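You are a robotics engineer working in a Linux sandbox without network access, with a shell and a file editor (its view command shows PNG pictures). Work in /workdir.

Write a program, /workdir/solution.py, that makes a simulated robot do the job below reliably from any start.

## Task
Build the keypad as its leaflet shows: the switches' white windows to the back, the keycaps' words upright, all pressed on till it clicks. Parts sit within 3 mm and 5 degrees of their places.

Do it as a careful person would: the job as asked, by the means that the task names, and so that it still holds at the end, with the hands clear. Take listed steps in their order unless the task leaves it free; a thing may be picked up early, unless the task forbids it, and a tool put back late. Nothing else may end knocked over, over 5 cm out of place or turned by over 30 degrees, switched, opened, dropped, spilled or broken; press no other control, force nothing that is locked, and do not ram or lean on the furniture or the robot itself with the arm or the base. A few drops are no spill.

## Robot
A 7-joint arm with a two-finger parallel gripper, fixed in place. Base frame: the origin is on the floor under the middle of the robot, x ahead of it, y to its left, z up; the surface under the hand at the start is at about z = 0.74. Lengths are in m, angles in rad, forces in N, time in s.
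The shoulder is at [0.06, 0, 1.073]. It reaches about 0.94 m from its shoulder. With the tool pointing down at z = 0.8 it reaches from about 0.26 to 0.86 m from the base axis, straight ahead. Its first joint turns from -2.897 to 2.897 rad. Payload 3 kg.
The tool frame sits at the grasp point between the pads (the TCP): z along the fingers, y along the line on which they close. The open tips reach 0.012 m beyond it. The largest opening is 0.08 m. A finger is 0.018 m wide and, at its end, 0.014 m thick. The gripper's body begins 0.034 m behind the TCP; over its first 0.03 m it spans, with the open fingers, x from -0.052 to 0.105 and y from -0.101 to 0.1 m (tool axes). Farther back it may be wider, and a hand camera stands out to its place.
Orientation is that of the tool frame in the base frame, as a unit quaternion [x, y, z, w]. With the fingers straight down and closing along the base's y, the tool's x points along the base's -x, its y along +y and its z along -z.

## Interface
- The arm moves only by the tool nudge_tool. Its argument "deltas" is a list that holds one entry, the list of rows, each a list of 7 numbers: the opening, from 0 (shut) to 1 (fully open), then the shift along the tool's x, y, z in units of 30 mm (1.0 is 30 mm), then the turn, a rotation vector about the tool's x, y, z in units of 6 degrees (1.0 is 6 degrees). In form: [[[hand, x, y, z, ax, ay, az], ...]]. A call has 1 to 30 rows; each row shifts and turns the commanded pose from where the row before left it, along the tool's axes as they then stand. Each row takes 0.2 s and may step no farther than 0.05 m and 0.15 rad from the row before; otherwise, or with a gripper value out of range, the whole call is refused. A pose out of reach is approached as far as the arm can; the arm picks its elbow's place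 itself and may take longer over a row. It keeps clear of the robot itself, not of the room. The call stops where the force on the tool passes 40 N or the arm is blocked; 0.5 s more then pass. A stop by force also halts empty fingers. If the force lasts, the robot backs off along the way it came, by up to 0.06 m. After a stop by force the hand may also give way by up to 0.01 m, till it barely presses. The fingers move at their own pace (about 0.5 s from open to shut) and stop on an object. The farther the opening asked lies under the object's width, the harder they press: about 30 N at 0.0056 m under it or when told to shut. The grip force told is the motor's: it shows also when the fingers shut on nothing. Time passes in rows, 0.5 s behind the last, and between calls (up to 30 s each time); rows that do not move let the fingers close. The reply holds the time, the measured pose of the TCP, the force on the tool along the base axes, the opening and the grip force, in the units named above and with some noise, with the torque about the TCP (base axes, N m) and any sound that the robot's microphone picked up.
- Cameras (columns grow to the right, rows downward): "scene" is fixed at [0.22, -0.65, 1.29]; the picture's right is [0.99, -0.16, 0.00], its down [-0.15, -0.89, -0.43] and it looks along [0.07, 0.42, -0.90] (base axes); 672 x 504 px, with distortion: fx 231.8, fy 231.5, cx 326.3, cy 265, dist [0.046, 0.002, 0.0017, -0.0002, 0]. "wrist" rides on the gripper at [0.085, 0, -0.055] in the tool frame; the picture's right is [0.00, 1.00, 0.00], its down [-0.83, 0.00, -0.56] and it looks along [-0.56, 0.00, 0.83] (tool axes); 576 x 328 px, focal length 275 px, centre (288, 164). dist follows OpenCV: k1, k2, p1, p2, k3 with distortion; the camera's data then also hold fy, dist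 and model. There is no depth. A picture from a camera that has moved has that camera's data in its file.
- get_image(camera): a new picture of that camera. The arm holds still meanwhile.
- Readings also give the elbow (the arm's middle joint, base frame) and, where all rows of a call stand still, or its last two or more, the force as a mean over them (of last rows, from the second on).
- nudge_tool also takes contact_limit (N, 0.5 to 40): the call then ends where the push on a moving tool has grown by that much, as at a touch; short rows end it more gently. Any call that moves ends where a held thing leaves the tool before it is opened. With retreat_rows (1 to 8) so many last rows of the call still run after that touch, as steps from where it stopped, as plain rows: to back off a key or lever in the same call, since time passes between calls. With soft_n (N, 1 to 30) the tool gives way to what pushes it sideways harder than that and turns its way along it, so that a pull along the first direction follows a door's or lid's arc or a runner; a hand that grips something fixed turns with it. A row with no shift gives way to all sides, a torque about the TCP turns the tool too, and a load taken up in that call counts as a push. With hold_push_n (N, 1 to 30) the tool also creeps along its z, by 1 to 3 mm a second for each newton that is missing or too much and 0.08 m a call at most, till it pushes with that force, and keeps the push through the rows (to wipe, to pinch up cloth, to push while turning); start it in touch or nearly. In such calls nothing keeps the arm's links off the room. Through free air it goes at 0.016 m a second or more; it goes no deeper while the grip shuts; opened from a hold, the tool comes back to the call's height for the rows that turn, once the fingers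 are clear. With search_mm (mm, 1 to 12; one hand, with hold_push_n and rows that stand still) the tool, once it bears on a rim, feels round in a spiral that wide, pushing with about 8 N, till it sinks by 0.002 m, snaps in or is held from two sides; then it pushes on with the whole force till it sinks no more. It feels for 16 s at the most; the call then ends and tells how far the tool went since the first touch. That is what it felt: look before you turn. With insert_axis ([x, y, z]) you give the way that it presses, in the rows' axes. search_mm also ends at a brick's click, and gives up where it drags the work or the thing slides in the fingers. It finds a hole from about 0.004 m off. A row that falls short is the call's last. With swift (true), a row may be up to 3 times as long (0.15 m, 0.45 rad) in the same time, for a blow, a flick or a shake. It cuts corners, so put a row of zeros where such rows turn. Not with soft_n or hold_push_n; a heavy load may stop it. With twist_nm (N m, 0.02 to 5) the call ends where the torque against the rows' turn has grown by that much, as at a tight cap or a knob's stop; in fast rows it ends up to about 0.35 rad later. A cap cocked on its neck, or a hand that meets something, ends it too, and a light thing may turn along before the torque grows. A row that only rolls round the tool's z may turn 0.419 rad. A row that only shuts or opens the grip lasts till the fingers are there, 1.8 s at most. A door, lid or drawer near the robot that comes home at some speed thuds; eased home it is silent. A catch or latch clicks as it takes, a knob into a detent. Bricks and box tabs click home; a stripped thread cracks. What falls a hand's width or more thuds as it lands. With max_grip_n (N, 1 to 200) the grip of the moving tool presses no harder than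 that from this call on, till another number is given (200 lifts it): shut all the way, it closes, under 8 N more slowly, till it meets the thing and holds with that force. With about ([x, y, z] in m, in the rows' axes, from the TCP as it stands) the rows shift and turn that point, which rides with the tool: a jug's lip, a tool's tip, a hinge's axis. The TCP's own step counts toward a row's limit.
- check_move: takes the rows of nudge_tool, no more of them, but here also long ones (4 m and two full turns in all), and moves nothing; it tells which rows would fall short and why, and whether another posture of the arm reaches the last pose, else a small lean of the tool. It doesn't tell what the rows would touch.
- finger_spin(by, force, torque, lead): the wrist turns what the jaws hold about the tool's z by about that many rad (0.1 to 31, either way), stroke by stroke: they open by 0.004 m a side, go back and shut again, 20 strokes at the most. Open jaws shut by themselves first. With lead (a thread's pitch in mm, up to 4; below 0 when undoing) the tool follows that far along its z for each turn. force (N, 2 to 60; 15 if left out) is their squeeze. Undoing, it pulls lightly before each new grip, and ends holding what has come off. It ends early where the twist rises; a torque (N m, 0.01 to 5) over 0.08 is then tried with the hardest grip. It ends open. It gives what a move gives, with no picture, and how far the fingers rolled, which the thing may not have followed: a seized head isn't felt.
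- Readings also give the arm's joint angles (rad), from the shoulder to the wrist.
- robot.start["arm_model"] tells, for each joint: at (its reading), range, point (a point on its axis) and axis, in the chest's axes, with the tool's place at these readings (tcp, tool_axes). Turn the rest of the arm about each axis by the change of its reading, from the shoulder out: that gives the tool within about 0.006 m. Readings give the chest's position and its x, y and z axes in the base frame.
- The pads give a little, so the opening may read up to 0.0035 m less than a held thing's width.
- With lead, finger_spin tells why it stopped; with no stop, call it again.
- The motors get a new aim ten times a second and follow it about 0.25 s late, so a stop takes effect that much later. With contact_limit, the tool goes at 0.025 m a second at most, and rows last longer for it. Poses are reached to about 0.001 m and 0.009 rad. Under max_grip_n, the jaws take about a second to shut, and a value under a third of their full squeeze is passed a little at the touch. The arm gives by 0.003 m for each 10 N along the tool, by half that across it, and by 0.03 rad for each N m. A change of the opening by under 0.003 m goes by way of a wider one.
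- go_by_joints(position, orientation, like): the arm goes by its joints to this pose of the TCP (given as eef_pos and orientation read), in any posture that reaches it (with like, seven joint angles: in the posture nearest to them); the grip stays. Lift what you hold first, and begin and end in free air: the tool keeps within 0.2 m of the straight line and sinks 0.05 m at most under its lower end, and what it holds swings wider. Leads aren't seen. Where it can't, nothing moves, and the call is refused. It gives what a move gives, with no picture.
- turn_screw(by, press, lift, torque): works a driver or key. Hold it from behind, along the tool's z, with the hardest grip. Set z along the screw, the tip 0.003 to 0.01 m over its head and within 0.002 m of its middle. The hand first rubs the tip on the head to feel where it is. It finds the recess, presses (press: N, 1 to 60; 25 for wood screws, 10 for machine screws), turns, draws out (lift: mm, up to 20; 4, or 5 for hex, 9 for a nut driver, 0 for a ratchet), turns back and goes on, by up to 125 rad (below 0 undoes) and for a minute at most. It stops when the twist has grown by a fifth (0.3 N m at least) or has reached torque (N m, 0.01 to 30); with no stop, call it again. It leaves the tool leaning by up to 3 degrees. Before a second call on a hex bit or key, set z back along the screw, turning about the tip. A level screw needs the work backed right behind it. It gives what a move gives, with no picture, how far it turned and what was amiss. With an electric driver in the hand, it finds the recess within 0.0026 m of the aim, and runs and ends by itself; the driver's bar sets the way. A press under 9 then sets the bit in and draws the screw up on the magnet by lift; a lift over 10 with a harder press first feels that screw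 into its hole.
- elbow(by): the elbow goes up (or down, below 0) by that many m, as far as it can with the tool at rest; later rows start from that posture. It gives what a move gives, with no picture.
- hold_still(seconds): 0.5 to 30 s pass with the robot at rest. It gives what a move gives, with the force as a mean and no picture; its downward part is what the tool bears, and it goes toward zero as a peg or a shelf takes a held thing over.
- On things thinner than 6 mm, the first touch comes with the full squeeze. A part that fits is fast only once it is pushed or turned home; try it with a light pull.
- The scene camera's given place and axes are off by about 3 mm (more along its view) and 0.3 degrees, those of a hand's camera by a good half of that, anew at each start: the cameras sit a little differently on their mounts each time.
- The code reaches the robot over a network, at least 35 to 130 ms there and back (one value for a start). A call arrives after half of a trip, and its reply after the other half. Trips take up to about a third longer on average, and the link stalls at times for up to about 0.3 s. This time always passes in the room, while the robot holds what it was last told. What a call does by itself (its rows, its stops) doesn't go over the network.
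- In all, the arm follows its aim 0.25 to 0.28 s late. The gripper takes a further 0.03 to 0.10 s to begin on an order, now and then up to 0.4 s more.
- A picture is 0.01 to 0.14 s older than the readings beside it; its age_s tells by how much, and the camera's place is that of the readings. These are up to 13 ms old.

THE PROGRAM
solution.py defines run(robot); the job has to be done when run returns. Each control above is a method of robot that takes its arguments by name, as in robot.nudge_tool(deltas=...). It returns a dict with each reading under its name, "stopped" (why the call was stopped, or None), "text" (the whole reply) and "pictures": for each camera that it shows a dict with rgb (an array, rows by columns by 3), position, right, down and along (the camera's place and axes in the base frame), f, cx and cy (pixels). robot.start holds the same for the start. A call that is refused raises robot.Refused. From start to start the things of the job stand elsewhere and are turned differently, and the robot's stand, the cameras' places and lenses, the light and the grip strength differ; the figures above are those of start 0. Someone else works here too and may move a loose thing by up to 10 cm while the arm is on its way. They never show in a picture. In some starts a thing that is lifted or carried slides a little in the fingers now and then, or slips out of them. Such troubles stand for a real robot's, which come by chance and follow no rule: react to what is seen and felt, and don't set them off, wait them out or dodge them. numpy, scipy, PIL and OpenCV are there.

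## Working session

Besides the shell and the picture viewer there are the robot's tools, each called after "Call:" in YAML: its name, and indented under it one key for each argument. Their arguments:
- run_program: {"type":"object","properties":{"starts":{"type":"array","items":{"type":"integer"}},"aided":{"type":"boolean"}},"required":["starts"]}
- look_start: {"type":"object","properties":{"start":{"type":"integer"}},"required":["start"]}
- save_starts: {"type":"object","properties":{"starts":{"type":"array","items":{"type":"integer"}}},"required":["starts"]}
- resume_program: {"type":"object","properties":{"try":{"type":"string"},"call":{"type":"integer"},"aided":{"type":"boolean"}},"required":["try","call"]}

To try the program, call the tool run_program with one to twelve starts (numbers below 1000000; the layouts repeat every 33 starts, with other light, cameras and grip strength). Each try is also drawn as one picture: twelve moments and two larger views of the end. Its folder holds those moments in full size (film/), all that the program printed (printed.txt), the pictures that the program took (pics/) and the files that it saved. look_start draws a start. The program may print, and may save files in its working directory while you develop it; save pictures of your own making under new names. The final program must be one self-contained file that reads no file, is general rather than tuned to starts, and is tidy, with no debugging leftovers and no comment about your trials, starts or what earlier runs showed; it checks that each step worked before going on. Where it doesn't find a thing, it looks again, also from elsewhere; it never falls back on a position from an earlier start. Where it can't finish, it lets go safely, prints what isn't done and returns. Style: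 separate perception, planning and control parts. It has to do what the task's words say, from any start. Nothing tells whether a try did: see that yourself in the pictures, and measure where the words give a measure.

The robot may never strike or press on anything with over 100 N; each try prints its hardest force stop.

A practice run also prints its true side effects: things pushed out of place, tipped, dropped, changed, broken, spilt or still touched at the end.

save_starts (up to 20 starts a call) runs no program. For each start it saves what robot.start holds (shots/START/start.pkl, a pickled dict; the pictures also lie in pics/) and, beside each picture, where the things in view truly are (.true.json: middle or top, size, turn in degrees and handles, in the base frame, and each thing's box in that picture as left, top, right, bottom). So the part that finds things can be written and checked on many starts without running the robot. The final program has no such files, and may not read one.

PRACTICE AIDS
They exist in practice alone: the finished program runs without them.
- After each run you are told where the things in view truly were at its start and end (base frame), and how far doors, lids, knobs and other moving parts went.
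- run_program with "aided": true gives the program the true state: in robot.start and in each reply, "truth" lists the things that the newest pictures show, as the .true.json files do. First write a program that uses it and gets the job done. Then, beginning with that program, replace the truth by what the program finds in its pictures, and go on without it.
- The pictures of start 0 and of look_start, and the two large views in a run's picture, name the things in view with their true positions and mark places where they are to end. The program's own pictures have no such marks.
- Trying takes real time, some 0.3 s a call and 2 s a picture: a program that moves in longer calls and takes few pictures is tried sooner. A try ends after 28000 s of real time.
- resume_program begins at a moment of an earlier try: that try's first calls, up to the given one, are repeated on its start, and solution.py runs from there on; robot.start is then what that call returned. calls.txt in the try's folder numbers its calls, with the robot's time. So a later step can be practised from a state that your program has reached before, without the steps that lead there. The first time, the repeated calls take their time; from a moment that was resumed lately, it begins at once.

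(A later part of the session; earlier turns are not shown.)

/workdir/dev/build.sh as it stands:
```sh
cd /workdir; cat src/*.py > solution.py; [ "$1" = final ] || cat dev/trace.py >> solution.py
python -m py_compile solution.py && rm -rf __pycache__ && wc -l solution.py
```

```bash
cd /workdir && sh dev/build.sh && wc -l solution.py src/*.py && python -c "import solution" && ls
```

```text
2037 solution.py
  2037 solution.py
    21 src/00_head.py
   173 src/10_geom.py
   172 src/20_product.py
   236 src/30_see.py
    49 src/31_find.py
   295 src/32_parts.py
    93 src/40_kin.py
   258 src/41_plan.py
    60 src/42_place.py
   126 src/50_arm.py
   205 src/55_scout.py
   265 src/60_job.py
  3990 total
bak
dev
joints.txt
log.txt
pics
runs
shots
solution.py
src
start0
```

```bash
cd /workdir && cat src/60_job.py
```

```text
@dataclass
class Held:
    kind: Kind
    hold: Hold
    grip: np.ndarray                  # the tool in the hold's frame

    @property
    def part(self):
        """The part's pose in the tool's frame."""
        return inverse(self.hold.frame @ self.grip)

    @property
    def corners(self):
        return apply(self.part, self.kind.shape.corners)


class Fitter:
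    """Picks parts up, sets them down and presses them home."""

    PUSH, ROOM = 6.0, 6 * MM

    def __init__(self, arm, scout):
        self.arm, self.scout, self.kinematics = arm, scout, arm.kinematics
        self.held = None
        self.failed_grasps = []
        self.retake = False               # whether the part in the next seat has to come out again

    @property
    def place(self):
        return self.scout.place

    def carry(self, target):
        self.arm.travel(self.place.airspace(), target, self.held.corners)
        self.check_grip()

    def check_grip(self):
        hold = self.held.hold
        least, most = -2 if 4 * MM < hold.length < 20 * MM else -3.2, 0.8 if len(hold.tips) else 3
        if not least * MM < self.arm.width - hold.width < most * MM:
            raise Mishap(f"the fingers do not hold the {self.held.kind.name} as they should")

    def pick(self, sighting, grasp):
        arm, kind, pose = self.arm, sighting.kind, sighting.fit.pose
        up = unit(Z - grasp.tool[:3, 1] * grasp.tool[2, 1])
        arm.open_to(grasp.opening)
        arm.travel(self.place.airspace(), shifted(grasp.tool, 28 * MM * up))
        view = arm.picture()
        again = fit_shape(kind.shape, pose, [view], (3, 2, 1.5), np.repeat([0.5 * MM, 0.02], 3))
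        if again.score + share_shown(kind, again.pose, [view]) / 2 < 0.4 or np.linalg.norm(again.pose[:3, 3] - pose[:3, 3]) > 2.5 * MM:
            raise Mishap(f"the {kind.name} is no longer as it was seen")
        freedom = LEVEL if tilt_of(pose) < 0.01 * DEG else RIGID
        pose, seen = fit_shape(kind.shape, pose, [*sighting.views, view], (2, 1.5), freedom).pose, pose
        tool = pose @ inverse(seen) @ grasp.tool
        self.failed_grasps.append(tool)
        arm.through([shifted(tool, 20 * MM * up)], rest=1)
        if not arm.feel_to(tool, 3) and np.linalg.norm(arm.pose[:3, 3] - tool[:3, 3]) > 1 * MM:
            raise Mishap(f"the fingers met something beside the {kind.name}")
        arm.settle(tool, 0.5 * MM, 3)
        arm.set_opening(0, max_grip_n=20 if kind.small else 30)
        off = (inverse(pose @ grasp.hold.frame) @ arm.pose)[:3, 3] - (inverse(pose @ grasp.hold.frame) @ tool)[:3, 3]
        self.held = Held(kind, grasp.hold, shifted(grasp.grip, off * (1, 0, 1)))
        self.check_grip()
        arm.move_by(25 * MM * up, 6 * MM)
        self.check_grip()
        self.failed_grasps.clear()

    def let_go(self):
        self.arm.set_opening(self.arm.width + self.ROOM)
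        self.held = None
        self.arm.move_by(25 * MM * Z, 6 * MM)

    def set_down(self, prise=False):
        """Lays the held part on free bench; a board can then be prised off a plate in which its socket has caught."""
        arm, held = self.arm, self.held
        tool = plan_set_down(self.kinematics, self.place.obstacles(), held.kind, held.hold, held.grip, prise)
        if tool is None:
            raise Mishap(f"there is no free place for the {held.kind.name}")
        arm.travel(self.place.airspace(), shifted(tool, 12 * MM * Z), held.corners)
        spare = apply(tool, hand_points(held.hold.width))[:, 2].min() - BENCH - 0.8 * MM
        arm.feel_to(shifted(tool, (2 * MM if prise else -min(spare, 3 * MM)) * Z), 2)
        if prise:
            levers = [arm.aim @ prising(held.hold, held.grip, share) for share in np.linspace(0, 1, 9)]
            arm.through(levers + [shifted(pose, 6 * MM * Z) for pose in levers[::-1]], swing=0.04)
        self.scout.expect(held.kind, (arm.pose @ held.part)[:3, 3])
        self.let_go()

    def drag(self, sighting):
        arm, kind, pose = self.arm, sighting.kind, sighting.fit.pose
        way = plan_drag(self.kinematics, self.place.obstacles(LOW_CLUTTER), kind, pose)
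        if way is None:
            raise Mishap(f"the fingers cannot get at the {kind.name}")
        start, end = way
        arm.open_to(0)
        arm.travel(self.place.airspace(), shifted(start, 10 * MM * Z))
        arm.feel_to(shifted(start, -3 * MM * Z), 2)
        arm.move_by(end[:3, 3] - start[:3, 3], 2 * MM, hold_push_n=3 if kind.small else 6)
        arm.move_by(25 * MM * Z, 6 * MM)
        self.scout.expect(kind, pose[:3, 3] + end[:3, 3] - start[:3, 3])
        self.failed_grasps.clear()

    def regard_held(self, view):
        """Brings the grip up to date; returns whether the part still sits fit for mounting."""
        held = self.held
        freedom = np.array([1, 1e-3, 1e-5, 1e-3, 1e-3, 1e-3] if held.kind.small else [1, 3e-4, 1, 0.01, 1, 2e-3])
        frame = view.tool @ inverse(held.grip)
        fit = fit_shape(held.kind.shape, frame, [view], (4, 3, 2, 1.5), freedom)
        if held.kind.small:
            slip = step_between(frame, fit.pose)[0]
            held.grip = shifted(held.grip, -slip / 2 * X)         # one view cannot tell a slip along the pads from one down them
            return fit.score > 0.25 and abs(slip) < 3 * MM
        held.grip = inverse(fit.pose) @ view.tool
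        return fit.score > 0.4

    def insert(self, step):
        """Takes the held part to its seat and puts it in; returns False if it has to be taken anew."""
        arm, place, held, kind = self.arm, self.place, self.held, step.kind
        seated = place.seat(step) @ held.grip
        self.carry(plan_last_look(place.keypad, seated, kind.small))
        view = arm.picture()
        if not self.scout.follow_keypad([view], place.done, 0 if kind.small else 2.5 * MM, [(kind.shape, view.tool @ held.part)]):
            raise Mishap("the keypad is no longer where it was")
        if not self.regard_held(view):
            return False
        seated, arm.sounds = place.seat(step) @ held.grip, ""
        self.carry(shifted(seated, (kind.entry + 7 * MM) * Z))
        for height, within in ((4.5 * MM, 1 * MM), (1.5 * MM, 0.6 * MM)):
            hover = shifted(seated, (kind.entry + height) * Z)
            arm.through([hover], 2 * MM, rest=2)
            arm.settle(hover, within, 3)
        arm.steps([STILL] * 3)
        self.check_grip()
        unloaded = arm.force
        entered = lambda: arm.clicked or arm.pose[2, 3] - seated[2, 3] < max(kind.entry - 2.2 * MM, 1 * MM)
        self.creep(seated, unloaded, 3.0, entered)
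        if not entered():
            arm.steps([STILL] * 3, hold_push_n=self.PUSH, search_mm=3)
        if not entered():
            arm.move_by(20 * MM * Z)
            return False
        self.creep(seated, unloaded, self.PUSH, lambda: arm.clicked and arm.force[2] - unloaded[2] > self.PUSH / 2)
        self.let_go()
        return True

    def creep(self, seated, unloaded, push, done):
        """Lowers the held part in small steps, giving way to side forces, till it bears with a push or is done."""
        arm = self.arm
        for _ in range(25):
            left, force = arm.pose[2, 3] - seated[2, 3], arm.force - unloaded
            across = np.hypot(*force[:2])
            if done() or force[2] > push + min(0.7 * across, push) or left < -2.5 * MM:
                return
            sideways = force * (1, 1, 0) * 0.15 * MM * ramp(across, 0.7, 1.5)
            down = np.clip((push + 1 - force[2]) * 0.25 * MM, 0.4 * MM, 1.5 * MM if left > 3 * MM else 0.8 * MM)
            arm.move_by(sideways - down * Z, rest=2)

    def press(self, step):
        """Presses on a part in its seat with the shut fingertips."""
        arm, seat = self.arm, self.place.seat(step)
        tools = np.array([seat @ pose_of(step.kind.crown + TIP * Z, tool_down(facing)) for facing in (0, np.pi)])
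        tool = tools[self.kinematics.solve(tools)[1].argmax()]
        arm.open_to(0)
        arm.travel(self.place.airspace(), shifted(tool, 12 * MM * Z))
        arm.feel_to(shifted(tool, -3 * MM * Z), 2)
        arm.steps([STILL] * 8, hold_push_n=1.5 * self.PUSH)
        arm.move_by(25 * MM * Z, 6 * MM)

    def secure(self, step):
        """Makes sure that the part just put in is home, and presses it if it has not clicked or stands proud."""
        count = self.place.done + 1
        rise = self.scout.inspect([step], count)[0]
        if rise < 6 * MM and (rise > SEAT_PLAY or not self.arm.clicked and step.kind is not BOARD_KIND):
            self.press(step)
            rise = self.scout.inspect([step], count)[0]
            self.retake = rise > SEAT_PLAY
        if rise > (3 * MM if self.arm.clicked else SEAT_PLAY):
            raise Mishap(f"the {step.kind.name} does not show in its seat")
        self.retake = False
        self.scout.note_progress()

    def choose_grasp(self, step, pose):
        grasps = (plan_grasp(self.kinematics, self.place.obstacles(clutter), step.kind, pose, self.place.seat(step), self.failed_grasps)
                  for clutter in (CLUTTER_HEIGHT, LOW_CLUTTER))
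        return next(filter(None, grasps), None)

    def mount(self, step):
        """Finds a part, takes it anew till it is held the right way, and puts it in its seat."""
        retake, self.retake = self.retake, False
        if not retake and self.scout.shows_in_seat(step):
            self.arm.sounds, self.retake = "", True
            return self.secure(step)
        for _ in range(8):
            sighting = self.scout.find(step.kind)
            grasp = self.choose_grasp(step, sighting.fit.pose)
            if grasp is None:
                self.drag(sighting)
                continue
            self.pick(sighting, grasp)
            caught = step.kind is BOARD_KIND and self.arm.weigh() > BOARD_WEIGHT + PLATE_WEIGHT / 2
            if grasp.mounts and not caught and self.insert(step):
                return self.secure(step)
            self.set_down(prise=caught)
        raise Mishap(f"the {step.kind.name} does not come to lie right")

    def finish(self):
        """Checks the keycaps and knobs once more, and presses those that stand proud."""
        topmost = [step for step in STEPS if step.kind.word or step.kind is KNOB_KIND]
        amiss = [(step, rise) for step, rise in zip(topmost, self.scout.inspect(topmost, len(STEPS))) if rise > 3 * MM]
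        for step, rise in amiss:
            if rise < 6 * MM:
                self.press(step)
        if amiss:
            raise Mishap("not seen in place: " + ", ".join(step.name for step, _ in amiss))

    def empty_hand(self):
        """Gets the hand empty and clear after a mishap."""
        arm = self.arm
        arm.steps([STILL] * 4)
        if self.held and arm.width > 3 * MM and arm.pose[2, 3] > BENCH + 0.04:
            with suppress(Mishap):
                return self.set_down()
            if arm.width > 3 * MM:
                arm.feel_to(shifted(arm.pose, (BENCH + TIP - arm.pose[2, 3]) * Z), 2)
        if self.held:
            self.let_go()
        else:
            arm.move_by(25 * MM * Z, 6 * MM)


# ======================================================================================
# The job
# ======================================================================================

def attempt(action, fitter, tries):
    """Does something, with a fresh look round after each mishap; returns whether it came off."""
    for again in range(tries):
        try:
            if again and fitter.scout.tidy:
                fitter.scout.survey()
            action()
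            return True
        except Mishap as mishap:
            print(f"Trouble: {mishap}.")
            with suppress(Mishap):
                fitter.empty_hand()
    return False


def assemble(fitter):
    """Goes through the steps; returns the names of what is not done."""
    if not attempt(fitter.scout.get_bearings, fitter, 4):
        return [step.name for step in STEPS]
    for index, step in enumerate(STEPS):
        if not attempt(partial(fitter.mount, step), fitter, 10):
            return [step.name for step in STEPS[index:]]
    return [] if attempt(fitter.finish, fitter, 2) else ["the last check"]


def run(robot):
    arm = Arm(robot)
    left = assemble(Fitter(arm, Scout(arm)))
    with suppress(Mishap):
        arm.move_by(0.06 * Z, 0.03)
    print("Not done: " + ", ".join(left) if left else "The keypad is built.")
```

Call:
run_program:
  starts: [77,85,86,100,90,92,93,94,95,96,97,98]

```text
start 77: the program ran to its end; ended at 1503 s after 816 calls; force stops 0; side effects: none; picture: runs/053_start77/film.png
truly, at the start (base frame, m): keypad board middle [0.68, 0.048, 0.751], turned -159.0 degrees; switch plate middle [0.759, -0.254, 0.754], turned -90.0 degrees; key switch middle [0.788, -0.111, 0.749], turned -9.0 degrees; red keycap middle [0.562, -0.46, 0.751], turned -74.0 degrees; key switch middle [0.466, -0.244, 0.749], turned 131.0 degrees; green keycap middle [0.397, -0.349, 0.745], turned 15.0 degrees; key switch middle [0.385, -0.215, 0.749], turned 93.0 degrees; yellow keycap middle [0.35, -0.312, 0.745], turned 169.0 degrees; key switch middle [0.655, -0.142, 0.749], turned -2.0 degrees; blue keycap middle [0.751, -0.5, 0.745], turned -63.0 degrees; key switch middle [0.784, -0.047, 0.749], turned -164.0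 degrees; white keycap middle [0.657, -0.48, 0.751], turned -69.0 degrees; key switch middle [0.599, -0.148, 0.749], turned -172.0 degrees; purple keycap middle [0.713, -0.478, 0.745], turned 9.0 degrees; key switch middle [0.474, -0.184, 0.749], turned 38.0 degrees; orange keycap middle [0.683, -0.521, 0.751], turned 104.0 degrees
truly, at the end (base frame, m): keypad board middle [0.56, -0.254, 0.769], turned -90.0 degrees; switch plate middle [0.56, -0.255, 0.764], turned -90.0 degrees; red keycap middle [0.544, -0.201, 0.779], turned -90.0 degrees; green keycap middle [0.544, -0.223, 0.779], turned -90.0 degrees; yellow keycap middle [0.544, -0.245, 0.779], turned -90.0 degrees; blue keycap middle [0.544, -0.267, 0.779], turned -90.0 degrees; white keycap middle [0.576, -0.212, 0.779], turned -90.0 degrees; purple keycap middle [0.576, -0.234, 0.779], turned -90.0 degrees; orange keycap middle [0.576, -0.256, 0.779], turned -90.0 degrees; knurled knob middle [0.544, -0.3, 0.779], turned 53.0 degrees; knurled knob middle [0.576, -0.3, 0.779], turned 23.0 degrees; keypad base middle [0.56, -0.255, 0.756], turned -90.0 degrees; plate rest middle [0.715, -0.255, 0.747], turned -90.0 degrees; switch rack middle [0.635, -0.07, 0.746], turned -90.0 degrees; keycap board middle [0.603, -0.451, 0.743], turned -88.0 degrees; keypad leaflet middle [0.924, -0.255, 0.873], turned -90.0 degrees
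The keypad is built.

start 85: the program ran to its end; ended at 984 s after 518 calls; force stops 0; side effects: none; picture: runs/053_start85/film.png
truly, at the start (base frame, m): keypad board middle [0.699, 0.142, 0.765], turned -50.0 degrees; switch plate middle [0.759, 0.096, 0.754], turned -90.0 degrees; key switch middle [0.417, 0.228, 0.749], turned 7.0 degrees; red keycap middle [0.489, 0.03, 0.745], turned 58.0 degrees; key switch middle [0.392, 0.126, 0.749], turned -148.0 degrees; green keycap middle [0.813, -0.054, 0.745], turned 166.0 degrees; key switch middle [0.478, 0.282, 0.748], turned -68.0 degrees; yellow keycap middle [0.547, -0.162, 0.751], turned -180.0 degrees; key switch middle [0.65, 0.377, 0.749], turned 71.0 degrees; blue keycap middle [0.772, -0.061, 0.745], turned 106.0 degrees; key switch middle [0.443, 0.104, 0.749], turned -82.0 degrees; white keycap middle [0.875, -0.05, 0.745], turned -96.0 degrees; key switch middle [0.48, 0.143, 0.749], turned 126.0 degrees; purple keycap middle [0.594, -0.012, 0.745], turned -1.0 degrees; key switch middle [0.481, 0.331, 0.749], turned -67.0 degrees; orange keycap middle [0.743, -0.014, 0.745], turned -110.0 degrees
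truly, at the end (base frame, m): keypad board middle [0.699, 0.142, 0.765], turned -50.0 degrees; switch plate middle [0.759, 0.096, 0.754], turned -90.0 degrees; key switch middle [0.417, 0.228, 0.749], turned 7.0 degrees; red keycap middle [0.489, 0.03, 0.745], turned 58.0 degrees; key switch middle [0.392, 0.126, 0.749], turned -148.0 degrees; green keycap middle [0.813, -0.054, 0.745], turned 166.0 degrees; key switch middle [0.478, 0.282, 0.748], turned -68.0 degrees; yellow keycap middle [0.547, -0.162, 0.751], turned -180.0 degrees; key switch middle [0.65, 0.377, 0.749], turned 71.0 degrees; blue keycap middle [0.772, -0.061, 0.745], turned 106.0 degrees; key switch middle [0.443, 0.104, 0.749], turned -82.0 degrees; white keycap middle [0.875, -0.05, 0.745], turned -96.0 degrees; key switch middle [0.48, 0.143, 0.749], turned 126.0 degrees; purple keycap middle [0.594, -0.012, 0.745], turned -1.0 degrees; key switch middle [0.481, 0.331, 0.749], turned -67.0 degrees; orange keycap middle [0.743, -0.014, 0.745], turned -110.0 degrees
Trouble: no board is to be seen.
Trouble: no board is to be seen.
Trouble: no board is to be seen.
Trouble: no board is to be seen.
Trouble: no board is to be seen.
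Trouble: no board is to be seen.
Trouble: no board is to be seen.
Trouble: no board is to be seen.
Trouble: no board is to be seen.
Trouble: no board is to be seen.
Not done: board, plate, switch for the red key, switch for the white key, switch for the green key, switch for the purple key, switch for the yellow key, switch for the orange key, switch for the blue key, red keycap, white keycap, green keycap, purple keycap, yellow keycap, orange keycap, blue keycap, front knob, back knob

start 86: the program ran to its end; ended at 1856 s after 923 calls; force stops 0; side effects: none; picture: runs/053_start86/film.png
truly, at the start (base frame, m): keypad board middle [0.704, -0.195, 0.765], turned 23.0 degrees; switch plate middle [0.762, -0.145, 0.754], turned -93.0 degrees; key switch middle [0.601, 0.131, 0.749], turned 14.0 degrees; red keycap middle [0.452, -0.201, 0.745], turned 136.0 degrees; key switch middle [0.615, -0.062, 0.748], turned -163.0 degrees; green keycap middle [0.752, -0.368, 0.745], turned 26.0 degrees; key switch middle [0.481, -0.072, 0.749], turned 64.0 degrees; yellow keycap middle [0.566, -0.357, 0.751], turned 111.0 degrees; key switch middle [0.787, 0.081, 0.749], turned -154.0 degrees; blue keycap middle [0.644, -0.359, 0.751], turned 64.0 degrees; key switch middle [0.751, -0.308, 0.749], turned -119.0 degrees; white keycap middle [0.778, -0.412, 0.745], turned -120.0 degrees; key switch middle [0.758, -0.026, 0.749], turned -174.0 degrees; purple keycap middle [0.706, -0.411, 0.745], turned -123.0 degrees; key switch middle [0.574, 0.212, 0.749], turned -132.0 degrees; orange keycap middle [0.398, -0.363, 0.745], turned -22.0 degrees
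truly, at the end (base frame, m): keypad board middle [0.56, -0.155, 0.769], turned -90.0 degrees; switch plate middle [0.56, -0.155, 0.764], turned -89.0 degrees; red keycap middle [0.543, -0.101, 0.779], turned -90.0 degrees; green keycap middle [0.543, -0.123, 0.779], turned -90.0 degrees; yellow keycap middle [0.543, -0.145, 0.779], turned -91.0 degrees; blue keycap middle [0.544, -0.167, 0.779], turned -89.0 degrees; white keycap middle [0.575, -0.112, 0.779], turned -89.0 degrees; purple keycap middle [0.575, -0.134, 0.779], turned -89.0 degrees; orange keycap middle [0.576, -0.156, 0.779], turned -89.0 degrees; knurled knob middle [0.544, -0.201, 0.779], turned 141.0 degrees; knurled knob middle [0.576, -0.201, 0.779], turned 79.0 degrees; keypad base middle [0.56, -0.155, 0.756], turned -90.0 degrees; plate rest middle [0.719, -0.146, 0.747], turned -92.0 degrees; switch rack middle [0.635, 0.03, 0.746], turned -90.0 degrees; keycap board middle [0.61, -0.355, 0.743], turned -90.0 degrees; keypad leaflet middle [0.924, -0.155, 0.873], turned -90.0 degrees
Trouble: the fingers do not hold the switch as they should.
Trouble: the switch is no longer as it was seen.
Trouble: the arm was stopped on its way.
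Trouble: the fingers met something beside the purple keycap.
The keypad is built.

start 100: the program ran to its end; ended at 957 s after 539 calls; force stops 0; side effects: none; picture: runs/053_start100/film.png
truly, at the start (base frame, m): keypad board middle [0.365, -0.584, 0.764], turned -135.0 degrees; switch plate middle [0.428, -0.646, 0.754], turned -135.0 degrees; key switch middle [0.151, -0.459, 0.749], turned -43.0 degrees; red keycap middle [0.083, -0.682, 0.751], turned 36.0 degrees; key switch middle [0.213, -0.586, 0.749], turned 56.0 degrees; green keycap middle [0.302, -0.357, 0.745], turned 96.0 degrees; key switch middle [0.529, -0.501, 0.755], turned 160.0 degrees; yellow keycap middle [0.014, -0.585, 0.745], turned -165.0 degrees; key switch middle [0.195, -0.404, 0.749], turned 105.0 degrees; blue keycap middle [0.326, -0.764, 0.745], turned 178.0 degrees; key switch middle [0.227, -0.365, 0.749], turned 52.0 degrees; white keycap middle [0.286, -0.74, 0.745], turned 122.0 degrees; key switch middle [0.387, -0.201, 0.749], turned -57.0 degrees; purple keycap middle [0.266, -0.393, 0.745], turned -42.0 degrees; key switch middle [0.546, -0.536, 0.749], turned -89.0 degrees; orange keycap middle [0.148, -0.662, 0.751], turned 148.0 degrees
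truly, at the end (base frame, m): keypad board middle [0.365, -0.584, 0.764], turned -135.0 degrees; switch plate middle [0.428, -0.646, 0.754], turned -135.0 degrees; key switch middle [0.151, -0.459, 0.749], turned -43.0 degrees; red keycap middle [0.083, -0.682, 0.751], turned 36.0 degrees; key switch middle [0.213, -0.586, 0.749], turned 56.0 degrees; green keycap middle [0.302, -0.357, 0.745], turned 96.0 degrees; yellow keycap middle [0.014, -0.585, 0.745], turned -165.0 degrees; key switch middle [0.195, -0.404, 0.749], turned 105.0 degrees; blue keycap middle [0.326, -0.764, 0.745], turned 178.0 degrees; key switch middle [0.227, -0.365, 0.749], turned 52.0 degrees; white keycap middle [0.286, -0.74, 0.745], turned 122.0 degrees; key switch middle [0.387, -0.201, 0.749], turned -57.0 degrees; purple keycap middle [0.266, -0.393, 0.745], turned -42.0 degrees; orange keycap middle [0.148, -0.662, 0.751], turned 148.0 degrees; knurled knob middle [0.307, -0.684, 0.748], turned 133.0 degrees; knurled knob middle [-0.009, -0.548, 0.748], turned 157.0 degrees
Trouble: no board is to be seen.
Trouble: no board is to be seen.
Trouble: no board is to be seen.
Trouble: no board is to be seen.
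Trouble: no board is to be seen.
Trouble: no board is to be seen.
Trouble: no board is to be seen.
Trouble: no board is to be seen.
Trouble: no board is to be seen.
Trouble: no board is to be seen.
Not done: board, plate, switch for the red key, switch for the white key, switch for the green key, switch for the purple key, switch for the yellow key, switch for the orange key, switch for the blue key, red keycap, white keycap, green keycap, purple keycap, yellow keycap, orange keycap, blue keycap, front knob, back knob

start 90: the program ran to its end; ended at 945 s after 540 calls; force stops 1, the hardest at 40 N; side effects: none; picture: runs/053_start90/film.png
truly, at the start (base frame, m): keypad board middle [0.387, -0.602, 0.765], turned 125.0 degrees; switch plate middle [0.399, -0.681, 0.755], turned -134.0 degrees; key switch middle [0.372, -0.519, 0.748], turned 28.0 degrees; red keycap middle [0.039, -0.568, 0.745], turned 1.0 degrees; key switch middle [0.316, -0.399, 0.748], turned -45.0 degrees; green keycap middle [0.237, -0.832, 0.745], turned 174.0 degrees; key switch middle [0.504, -0.336, 0.749], turned 166.0 degrees; yellow keycap middle [0.259, -0.714, 0.749], turned -175.0 degrees; key switch middle [0.309, -0.351, 0.749], turned 90.0 degrees; blue keycap middle [0.148, -0.689, 0.751], turned -86.0 degrees; key switch middle [0.242, -0.39, 0.749], turned -55.0 degrees; white keycap middle [0.077, -0.62, 0.745], turned 136.0 degrees; key switch middle [0.598, -0.536, 0.749], turned -135.0 degrees; purple keycap middle [0.206, -0.473, 0.745], turned -2.0 degrees; key switch middle [0.245, -0.441, 0.749], turned 63.0 degrees; orange keycap middle [0.521, -0.602, 0.745], turned -47.0 degrees
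truly, at the end (base frame, m): keypad board middle [0.387, -0.602, 0.765], turned 125.0 degrees; switch plate middle [0.399, -0.681, 0.755], turned -134.0 degrees; key switch middle [0.372, -0.519, 0.748], turned 28.0 degrees; red keycap middle [0.039, -0.568, 0.745], turned 1.0 degrees; key switch middle [0.316, -0.399, 0.748], turned -45.0 degrees; green keycap middle [0.237, -0.832, 0.745], turned 174.0 degrees; key switch middle [0.504, -0.336, 0.749], turned 166.0 degrees; yellow keycap middle [0.259, -0.714, 0.749], turned -175.0 degrees; key switch middle [0.309, -0.351, 0.749], turned 90.0 degrees; blue keycap middle [0.148, -0.689, 0.751], turned -86.0 degrees; white keycap middle [0.077, -0.62, 0.745], turned 136.0 degrees; key switch middle [0.598, -0.536, 0.749], turned -135.0 degrees; purple keycap middle [0.206, -0.473, 0.745], turned -2.0 degrees; key switch middle [0.245, -0.441, 0.749], turned 63.0 degrees; orange keycap middle [0.521, -0.602, 0.745], turned -47.0 degrees; knurled knob middle [0.098, -0.535, 0.748], turned 11.0 degrees
Trouble: no board is to be seen.
Trouble: no board is to be seen.
Trouble: no board is to be seen.
Trouble: no board is to be seen.
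Trouble: no board is to be seen.
Trouble: no board is to be seen.
Trouble: no board is to be seen.
Trouble: no board is to be seen.
Trouble: no board is to be seen.
Trouble: no board is to be seen.
Not done: board, plate, switch for the red key, switch for the white key, switch for the green key, switch for the purple key, switch for the yellow key, switch for the orange key, switch for the blue key, red keycap, white keycap, green keycap, purple keycap, yellow keycap, orange keycap, blue keycap, front knob, back knob

start 92: the program ran to its end; ended at 915 s after 522 calls; force stops 0; side effects: none; picture: runs/053_start92/film.png
truly, at the start (base frame, m): keypad board middle [0.572, 0.472, 0.764], turned 151.0 degrees; switch plate middle [0.681, 0.463, 0.754], turned -45.0 degrees; key switch middle [0.366, 0.568, 0.749], turned 34.0 degrees; red keycap middle [0.698, 0.289, 0.751], turned -48.0 degrees; key switch middle [0.428, 0.61, 0.749], turned 172.0 degrees; green keycap middle [0.527, 0.221, 0.745], turned -43.0 degrees; key switch middle [0.302, 0.505, 0.749], turned 144.0 degrees; yellow keycap middle [0.466, 0.167, 0.745], turned -168.0 degrees; key switch middle [0.437, 0.256, 0.749], turned 131.0 degrees; blue keycap middle [0.51, 0.265, 0.745], turned 52.0 degrees; key switch middle [0.505, 0.553, 0.755], turned 130.0 degrees; white keycap middle [0.683, 0.092, 0.745], turned -16.0 degrees; key switch middle [0.506, 0.185, 0.749], turned 101.0 degrees; purple keycap middle [0.825, 0.303, 0.745], turned 114.0 degrees; key switch middle [0.656, 0.222, 0.755], turned -58.0 degrees; orange keycap middle [0.564, 0.202, 0.745], turned -59.0 degrees
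truly, at the end (base frame, m): keypad board middle [0.572, 0.472, 0.764], turned 151.0 degrees; switch plate middle [0.681, 0.463, 0.754], turned -45.0 degrees; key switch middle [0.366, 0.568, 0.749], turned 34.0 degrees; red keycap middle [0.698, 0.289, 0.751], turned -48.0 degrees; key switch middle [0.428, 0.61, 0.749], turned 172.0 degrees; green keycap middle [0.527, 0.221, 0.745], turned -43.0 degrees; key switch middle [0.302, 0.505, 0.749], turned 144.0 degrees; yellow keycap middle [0.466, 0.167, 0.745], turned -168.0 degrees; key switch middle [0.437, 0.256, 0.749], turned 131.0 degrees; blue keycap middle [0.51, 0.265, 0.745], turned 52.0 degrees; key switch middle [0.505, 0.553, 0.755], turned 130.0 degrees; white keycap middle [0.683, 0.092, 0.745], turned -16.0 degrees; key switch middle [0.506, 0.185, 0.749], turned 101.0 degrees; purple keycap middle [0.825, 0.303, 0.745], turned 114.0 degrees; key switch middle [0.656, 0.222, 0.755], turned -58.0 degrees; orange keycap middle [0.564, 0.202, 0.745], turned -59.0 degrees
Trouble: no board is to be seen.
Trouble: no board is to be seen.
Trouble: no board is to be seen.
Trouble: no board is to be seen.
Trouble: no board is to be seen.
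Trouble: no board is to be seen.
Trouble: no board is to be seen.
Trouble: no board is to be seen.
Trouble: no board is to be seen.
Trouble: no board is to be seen.
Not done: board, plate, switch for the red key, switch for the white key, switch for the green key, switch for the purple key, switch for the yellow key, switch for the orange key, switch for the blue key, red keycap, white keycap, green keycap, purple keycap, yellow keycap, orange keycap, blue keycap, front knob, back knob

start 93: the program ran to its end; ended at 1730 s after 911 calls; force stops 0; side effects: none; picture: runs/053_start93/film.png
truly, at the start (base frame, m): keypad board middle [0.697, -0.059, 0.762], turned 173.0 degrees; switch plate middle [0.759, -0.154, 0.754], turned -90.0 degrees; key switch middle [0.618, -0.13, 0.749], turned 98.0 degrees; red keycap middle [0.648, -0.387, 0.751], turned 25.0 degrees; key switch middle [0.399, 0.002, 0.749], turned -8.0 degrees; green keycap middle [0.437, -0.208, 0.745], turned -134.0 degrees; key switch middle [0.466, -0.031, 0.749], turned -94.0 degrees; yellow keycap middle [0.771, -0.339, 0.745], turned -85.0 degrees; key switch middle [0.444, 0.024, 0.749], turned -80.0 degrees; blue keycap middle [0.791, -0.266, 0.745], turned 97.0 degrees; key switch middle [0.728, 0.093, 0.755], turned -84.0 degrees; white keycap middle [0.684, -0.351, 0.751], turned 67.0 degrees; key switch middle [0.487, -0.251, 0.749], turned 5.0 degrees; purple keycap middle [0.801, -0.42, 0.745], turned 72.0 degrees; key switch middle [0.717, -0.307, 0.749], turned 0.0 degrees; orange keycap middle [0.456, -0.167, 0.745], turned -109.0 degrees
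truly, at the end (base frame, m): keypad board middle [0.558, -0.154, 0.769], turned -90.0 degrees; switch plate middle [0.558, -0.155, 0.764], turned -90.0 degrees; red keycap middle [0.542, -0.101, 0.779], turned -90.0 degrees; green keycap middle [0.542, -0.123, 0.779], turned -90.0 degrees; yellow keycap middle [0.542, -0.145, 0.779], turned -91.0 degrees; blue keycap middle [0.542, -0.167, 0.779], turned -90.0 degrees; white keycap middle [0.574, -0.112, 0.779], turned -90.0 degrees; purple keycap middle [0.574, -0.134, 0.779], turned -90.0 degrees; orange keycap middle [0.574, -0.156, 0.779], turned -90.0 degrees; knurled knob middle [0.574, -0.2, 0.779], turned 87.0 degrees; knurled knob middle [0.542, -0.2, 0.779], turned 47.0 degrees; keypad base middle [0.558, -0.155, 0.756], turned -90.0 degrees; plate rest middle [0.715, -0.155, 0.747], turned -90.0 degrees; switch rack middle [0.639, 0.031, 0.746], turned -80.0 degrees; keycap board middle [0.61, -0.355, 0.743], turned -90.0 degrees; keypad leaflet middle [0.918, -0.18, 0.873], turned -90.0 degrees
Trouble: the fingers met something beside the board.
Trouble: the fingers met something beside the board.
Trouble: the arm was stopped on its way.
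Trouble: the arm was stopped on its way.
The keypad is built.

start 94: the program ran to its end; ended at 952 s after 505 calls; force stops 0; side effects: none; picture: runs/053_start94/film.png
truly, at the start (base frame, m): keypad board middle [0.696, -0.056, 0.764], turned -146.0 degrees; switch plate middle [0.752, -0.13, 0.754], turned -79.0 degrees; key switch middle [0.4, -0.18, 0.749], turned -177.0 degrees; red keycap middle [0.757, -0.36, 0.745], turned 180.0 degrees; key switch middle [0.468, -0.275, 0.749], turned -45.0 degrees; green keycap middle [0.405, -0.334, 0.745], turned 151.0 degrees; key switch middle [0.778, 0.07, 0.755], turned -104.0 degrees; yellow keycap middle [0.465, -0.157, 0.745], turned -19.0 degrees; key switch middle [0.691, 0.14, 0.749], turned 56.0 degrees; blue keycap middle [0.774, -0.286, 0.745], turned 7.0 degrees; key switch middle [0.385, -0.081, 0.749], turned -131.0 degrees; white keycap middle [0.468, -0.328, 0.745], turned -5.0 degrees; key switch middle [0.476, -0.046, 0.749], turned 153.0 degrees; purple keycap middle [0.66, -0.33, 0.751], turned 170.0 degrees; key switch middle [0.642, 0.178, 0.749], turned -94.0 degrees; orange keycap middle [0.735, -0.285, 0.745], turned 89.0 degrees
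truly, at the end (base frame, m): keypad board middle [0.696, -0.056, 0.764], turned -146.0 degrees; switch plate middle [0.752, -0.13, 0.754], turned -79.0 degrees; key switch middle [0.4, -0.18, 0.749], turned -177.0 degrees; red keycap middle [0.757, -0.36, 0.745], turned 180.0 degrees; key switch middle [0.468, -0.275, 0.749], turned -45.0 degrees; green keycap middle [0.405, -0.334, 0.745], turned 151.0 degrees; key switch middle [0.778, 0.07, 0.755], turned -104.0 degrees; yellow keycap middle [0.465, -0.157, 0.745], turned -19.0 degrees; blue keycap middle [0.774, -0.286, 0.745], turned 7.0 degrees; key switch middle [0.385, -0.081, 0.749], turned -131.0 degrees; white keycap middle [0.468, -0.328, 0.745], turned -5.0 degrees; key switch middle [0.476, -0.046, 0.749], turned 153.0 degrees; purple keycap middle [0.66, -0.33, 0.751], turned 170.0 degrees; key switch middle [0.642, 0.178, 0.749], turned -94.0 degrees; orange keycap middle [0.735, -0.285, 0.745], turned 89.0 degrees; knurled knob middle [0.56, -0.299, 0.754], turned -30.0 degrees
Trouble: no board is to be seen.
Trouble: no board is to be seen.
Trouble: no board is to be seen.
Trouble: no board is to be seen.
Trouble: no board is to be seen.
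Trouble: no board is to be seen.
Trouble: no board is to be seen.
Trouble: no board is to be seen.
Trouble: no board is to be seen.
Trouble: no board is to be seen.
Not done: board, plate, switch for the red key, switch for the white key, switch for the green key, switch for the purple key, switch for the yellow key, switch for the orange key, switch for the blue key, red keycap, white keycap, green keycap, purple keycap, yellow keycap, orange keycap, blue keycap, front knob, back knob

start 95: the program ran to its end; ended at 1148 s after 608 calls; force stops 0; side effects: none; picture: runs/053_start95/film.png
truly, at the start (base frame, m): keypad board middle [0.586, 0.076, 0.751], turned -6.0 degrees; switch plate middle [0.769, -0.213, 0.754], turned -91.0 degrees; key switch middle [0.476, -0.348, 0.749], turned -38.0 degrees; red keycap middle [0.486, -0.154, 0.745], turned -80.0 degrees; key switch middle [0.675, 0.015, 0.754], turned 0.0 degrees; green keycap middle [0.657, -0.346, 0.751], turned 130.0 degrees; key switch middle [0.55, -0.03, 0.754], turned -101.0 degrees; yellow keycap middle [0.714, -0.379, 0.749], turned 37.0 degrees; key switch middle [0.431, -0.17, 0.749], turned 19.0 degrees; blue keycap middle [0.388, -0.365, 0.745], turned 160.0 degrees; key switch middle [0.653, -0.092, 0.749], turned -77.0 degrees; white keycap middle [0.515, -0.334, 0.745], turned 44.0 degrees; key switch middle [0.63, -0.005, 0.755], turned 64.0 degrees; purple keycap middle [0.539, -0.418, 0.75], turned 154.0 degrees; key switch middle [0.742, -0.052, 0.755], turned -109.0 degrees; orange keycap middle [0.43, -0.249, 0.745], turned 44.0 degrees
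truly, at the end (base frame, m): keypad board middle [0.56, -0.205, 0.769], turned -90.0 degrees; switch plate middle [0.769, -0.213, 0.754], turned -91.0 degrees; key switch middle [0.476, -0.348, 0.749], turned -38.0 degrees; red keycap middle [0.486, -0.154, 0.745], turned -80.0 degrees; key switch middle [0.675, 0.015, 0.754], turned 0.0 degrees; green keycap middle [0.657, -0.346, 0.751], turned 130.0 degrees; key switch middle [0.55, -0.03, 0.754], turned -101.0 degrees; yellow keycap middle [0.714, -0.379, 0.749], turned 37.0 degrees; key switch middle [0.431, -0.17, 0.749], turned 19.0 degrees; blue keycap middle [0.388, -0.365, 0.745], turned 160.0 degrees; key switch middle [0.653, -0.092, 0.749], turned -77.0 degrees; white keycap middle [0.515, -0.334, 0.745], turned 44.0 degrees; key switch middle [0.63, -0.005, 0.755], turned 64.0 degrees; purple keycap middle [0.539, -0.418, 0.75], turned 154.0 degrees; key switch middle [0.742, -0.052, 0.755], turned -109.0 degrees; orange keycap middle [0.43, -0.249, 0.745], turned 44.0 degrees
Trouble: no plate is to be seen.
Trouble: no plate is to be seen.
Trouble: no plate is to be seen.
Trouble: no plate is to be seen.
Trouble: no plate is to be seen.
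Trouble: no plate is to be seen.
Trouble: no plate is to be seen.
Trouble: no plate is to be seen.
Trouble: no plate is to be seen.
Trouble: no plate is to be seen.
Not done: plate, switch for the red key, switch for the white key, switch for the green key, switch for the purple key, switch for the yellow key, switch for the orange key, switch for the blue key, red keycap, white keycap, green keycap, purple keycap, yellow keycap, orange keycap, blue keycap, front knob, back knob

start 96: the program ran to its end; ended at 2544 s after 1166 calls; force stops 0; side effects: none; picture: runs/053_start96/film.png
truly, at the start (base frame, m): keypad board middle [0.596, 0.541, 0.767], turned 139.0 degrees; switch plate middle [0.587, 0.534, 0.754], turned -39.0 degrees; key switch middle [0.318, 0.393, 0.749], turned -111.0 degrees; red keycap middle [0.454, 0.263, 0.745], turned 83.0 degrees; key switch middle [0.45, 0.646, 0.755], turned -76.0 degrees; green keycap middle [0.526, 0.176, 0.751], turned -9.0 degrees; key switch middle [0.411, 0.693, 0.755], turned -36.0 degrees; yellow keycap middle [0.382, 0.369, 0.745], turned 86.0 degrees; key switch middle [0.33, 0.721, 0.749], turned -69.0 degrees; blue keycap middle [0.431, 0.338, 0.745], turned 61.0 degrees; key switch middle [0.752, 0.326, 0.749], turned 84.0 degrees; white keycap middle [0.601, 0.137, 0.751], turned 130.0 degrees; key switch middle [0.358, 0.449, 0.749], turned 119.0 degrees; purple keycap middle [0.638, 0.367, 0.745], turned -160.0 degrees; key switch middle [0.61, 0.342, 0.749], turned 60.0 degrees; orange keycap middle [0.569, 0.228, 0.751], turned -4.0 degrees
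truly, at the end (base frame, m): keypad board middle [0.47, 0.392, 0.769], turned -45.0 degrees; switch plate middle [0.47, 0.392, 0.764], turned -45.0 degrees; red keycap middle [0.421, 0.419, 0.779], turned -45.0 degrees; green keycap middle [0.436, 0.404, 0.779], turned -45.0 degrees; yellow keycap middle [0.452, 0.388, 0.779], turned -45.0 degrees; blue keycap middle [0.468, 0.372, 0.779], turned -46.0 degrees; white keycap middle [0.451, 0.434, 0.779], turned -45.0 degrees; purple keycap middle [0.467, 0.418, 0.779], turned -45.0 degrees; orange keycap middle [0.482, 0.403, 0.779], turned -45.0 degrees; knurled knob middle [0.491, 0.348, 0.779], turned -101.0 degrees; knurled knob middle [0.514, 0.371, 0.779], turned 73.0 degrees; keypad base middle [0.47, 0.392, 0.756], turned -45.0 degrees; plate rest middle [0.561, 0.499, 0.747], turned -40.0 degrees; keycap board middle [0.581, 0.219, 0.743], turned -42.0 degrees; switch rack middle [0.365, 0.599, 0.746], turned -37.0 degrees; keypad leaflet middle [0.727, 0.65, 0.873], turned -45.0 degrees
Trouble: the fingers met something beside the board.
Trouble: the board does not come to lie right.
The keypad is built.

start 97: the program ran to its end; ended at 1933 s after 973 calls; force stops 0; side effects: none; picture: runs/053_start97/film.png
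truly, at the start (base frame, m): keypad board middle [0.615, 0.519, 0.768], turned 116.0 degrees; switch plate middle [0.645, 0.498, 0.754], turned -44.0 degrees; key switch middle [0.269, 0.478, 0.749], turned -96.0 degrees; red keycap middle [0.822, 0.356, 0.745], turned -32.0 degrees; key switch middle [0.459, 0.319, 0.749], turned 50.0 degrees; green keycap middle [0.655, 0.224, 0.751], turned 86.0 degrees; key switch middle [0.367, 0.275, 0.749], turned 169.0 degrees; yellow keycap middle [0.532, 0.146, 0.745], turned -67.0 degrees; key switch middle [0.407, 0.33, 0.749], turned -131.0 degrees; blue keycap middle [0.651, 0.346, 0.751], turned 46.0 degrees; key switch middle [0.359, 0.547, 0.755], turned 61.0 degrees; white keycap middle [0.772, 0.294, 0.751], turned 157.0 degrees; key switch middle [0.398, 0.419, 0.749], turned 45.0 degrees; purple keycap middle [0.463, 0.21, 0.745], turned -24.0 degrees; key switch middle [0.539, 0.621, 0.749], turned -13.0 degrees; orange keycap middle [0.789, 0.396, 0.745], turned 108.0 degrees
truly, at the end (base frame, m): keypad board middle [0.504, 0.356, 0.769], turned -45.0 degrees; switch plate middle [0.504, 0.356, 0.764], turned -45.0 degrees; key switch middle [0.516, 0.367, 0.768], turned -45.0 degrees; red keycap middle [0.455, 0.383, 0.779], turned -45.0 degrees; green keycap middle [0.47, 0.368, 0.779], turned -45.0 degrees; yellow keycap middle [0.486, 0.352, 0.779], turned -45.0 degrees; blue keycap middle [0.502, 0.337, 0.779], turned -45.0 degrees; key switch middle [0.501, 0.383, 0.768], turned -44.0 degrees; white keycap middle [0.485, 0.398, 0.779], turned -45.0 degrees; purple keycap middle [0.501, 0.383, 0.779], turned -45.0 degrees; key switch middle [0.485, 0.398, 0.768], turned -45.0 degrees; orange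 keycap middle [0.516, 0.367, 0.779], turned -45.0 degrees; knurled knob middle [0.548, 0.335, 0.779], turned -63.0 degrees; knurled knob middle [0.525, 0.312, 0.779], turned -33.0 degrees; keypad base middle [0.504, 0.356, 0.756], turned -45.0 degrees; plate rest middle [0.618, 0.462, 0.747], turned -45.0 degrees
Trouble: the fingers met something beside the board.
Trouble: the fingers do not hold the board as they should.
Trouble: the arm was stopped on its way.
Trouble: the arm was stopped on its way.
Trouble: the arm was stopped on its way.
The keypad is built.

start 98: the program ran to its end; ended at 2031 s after 1050 calls; force stops 0; side effects: none; picture: runs/053_start98/film.png
truly, at the start (base frame, m): keypad board middle [0.732, -0.232, 0.765], turned -54.0 degrees; switch plate middle [0.76, -0.205, 0.754], turned -92.0 degrees; key switch middle [0.555, -0.347, 0.755], turned -13.0 degrees; red keycap middle [0.733, -0.339, 0.745], turned -82.0 degrees; key switch middle [0.727, -0.097, 0.749], turned 119.0 degrees; green keycap middle [0.435, -0.461, 0.745], turned -156.0 degrees; key switch middle [0.558, -0.041, 0.748], turned -6.0 degrees; yellow keycap middle [0.612, -0.31, 0.745], turned 180.0 degrees; key switch middle [0.697, -0.031, 0.755], turned -169.0 degrees; blue keycap middle [0.416, -0.224, 0.745], turned -90.0 degrees; white keycap middle [0.649, -0.346, 0.751], turned -85.0 degrees; key switch middle [0.429, -0.061, 0.749], turned -1.0 degrees; purple keycap middle [0.778, -0.456, 0.745], turned 131.0 degrees; key switch middle [0.515, 0.082, 0.749], turned 52.0 degrees; orange keycap middle [0.49, -0.134, 0.745], turned 179.0 degrees; knurled knob middle [0.772, -0.389, 0.748], turned 20.0 degrees
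truly, at the end (base frame, m): keypad board middle [0.561, -0.205, 0.769], turned -90.0 degrees; switch plate middle [0.56, -0.205, 0.764], turned -90.0 degrees; red keycap middle [0.544, -0.151, 0.779], turned -91.0 degrees; green keycap middle [0.544, -0.173, 0.779], turned -90.0 degrees; yellow keycap middle [0.544, -0.195, 0.779], turned -90.0 degrees; blue keycap middle [0.544, -0.217, 0.779], turned -90.0 degrees; white keycap middle [0.576, -0.162, 0.779], turned -90.0 degrees; purple keycap middle [0.576, -0.184, 0.779], turned -91.0 degrees; orange keycap middle [0.576, -0.206, 0.779], turned -90.0 degrees; knurled knob middle [0.545, -0.251, 0.779], turned 137.0 degrees; knurled knob middle [0.577, -0.251, 0.779], turned 87.0 degrees; keypad base middle [0.56, -0.205, 0.756], turned -90.0 degrees; plate rest middle [0.716, -0.205, 0.747], turned -92.0 degrees; keycap board middle [0.61, -0.405, 0.743], turned -90.0 degrees; switch rack middle [0.689, 0.005, 0.746], turned -88.0 degrees; keypad leaflet middle [0.919, -0.241, 0.873], turned -91.0 degrees
Trouble: the arm was stopped on its way.
Trouble: the arm was stopped on its way.
Trouble: the arm was stopped on its way.
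The keypad is built.
```

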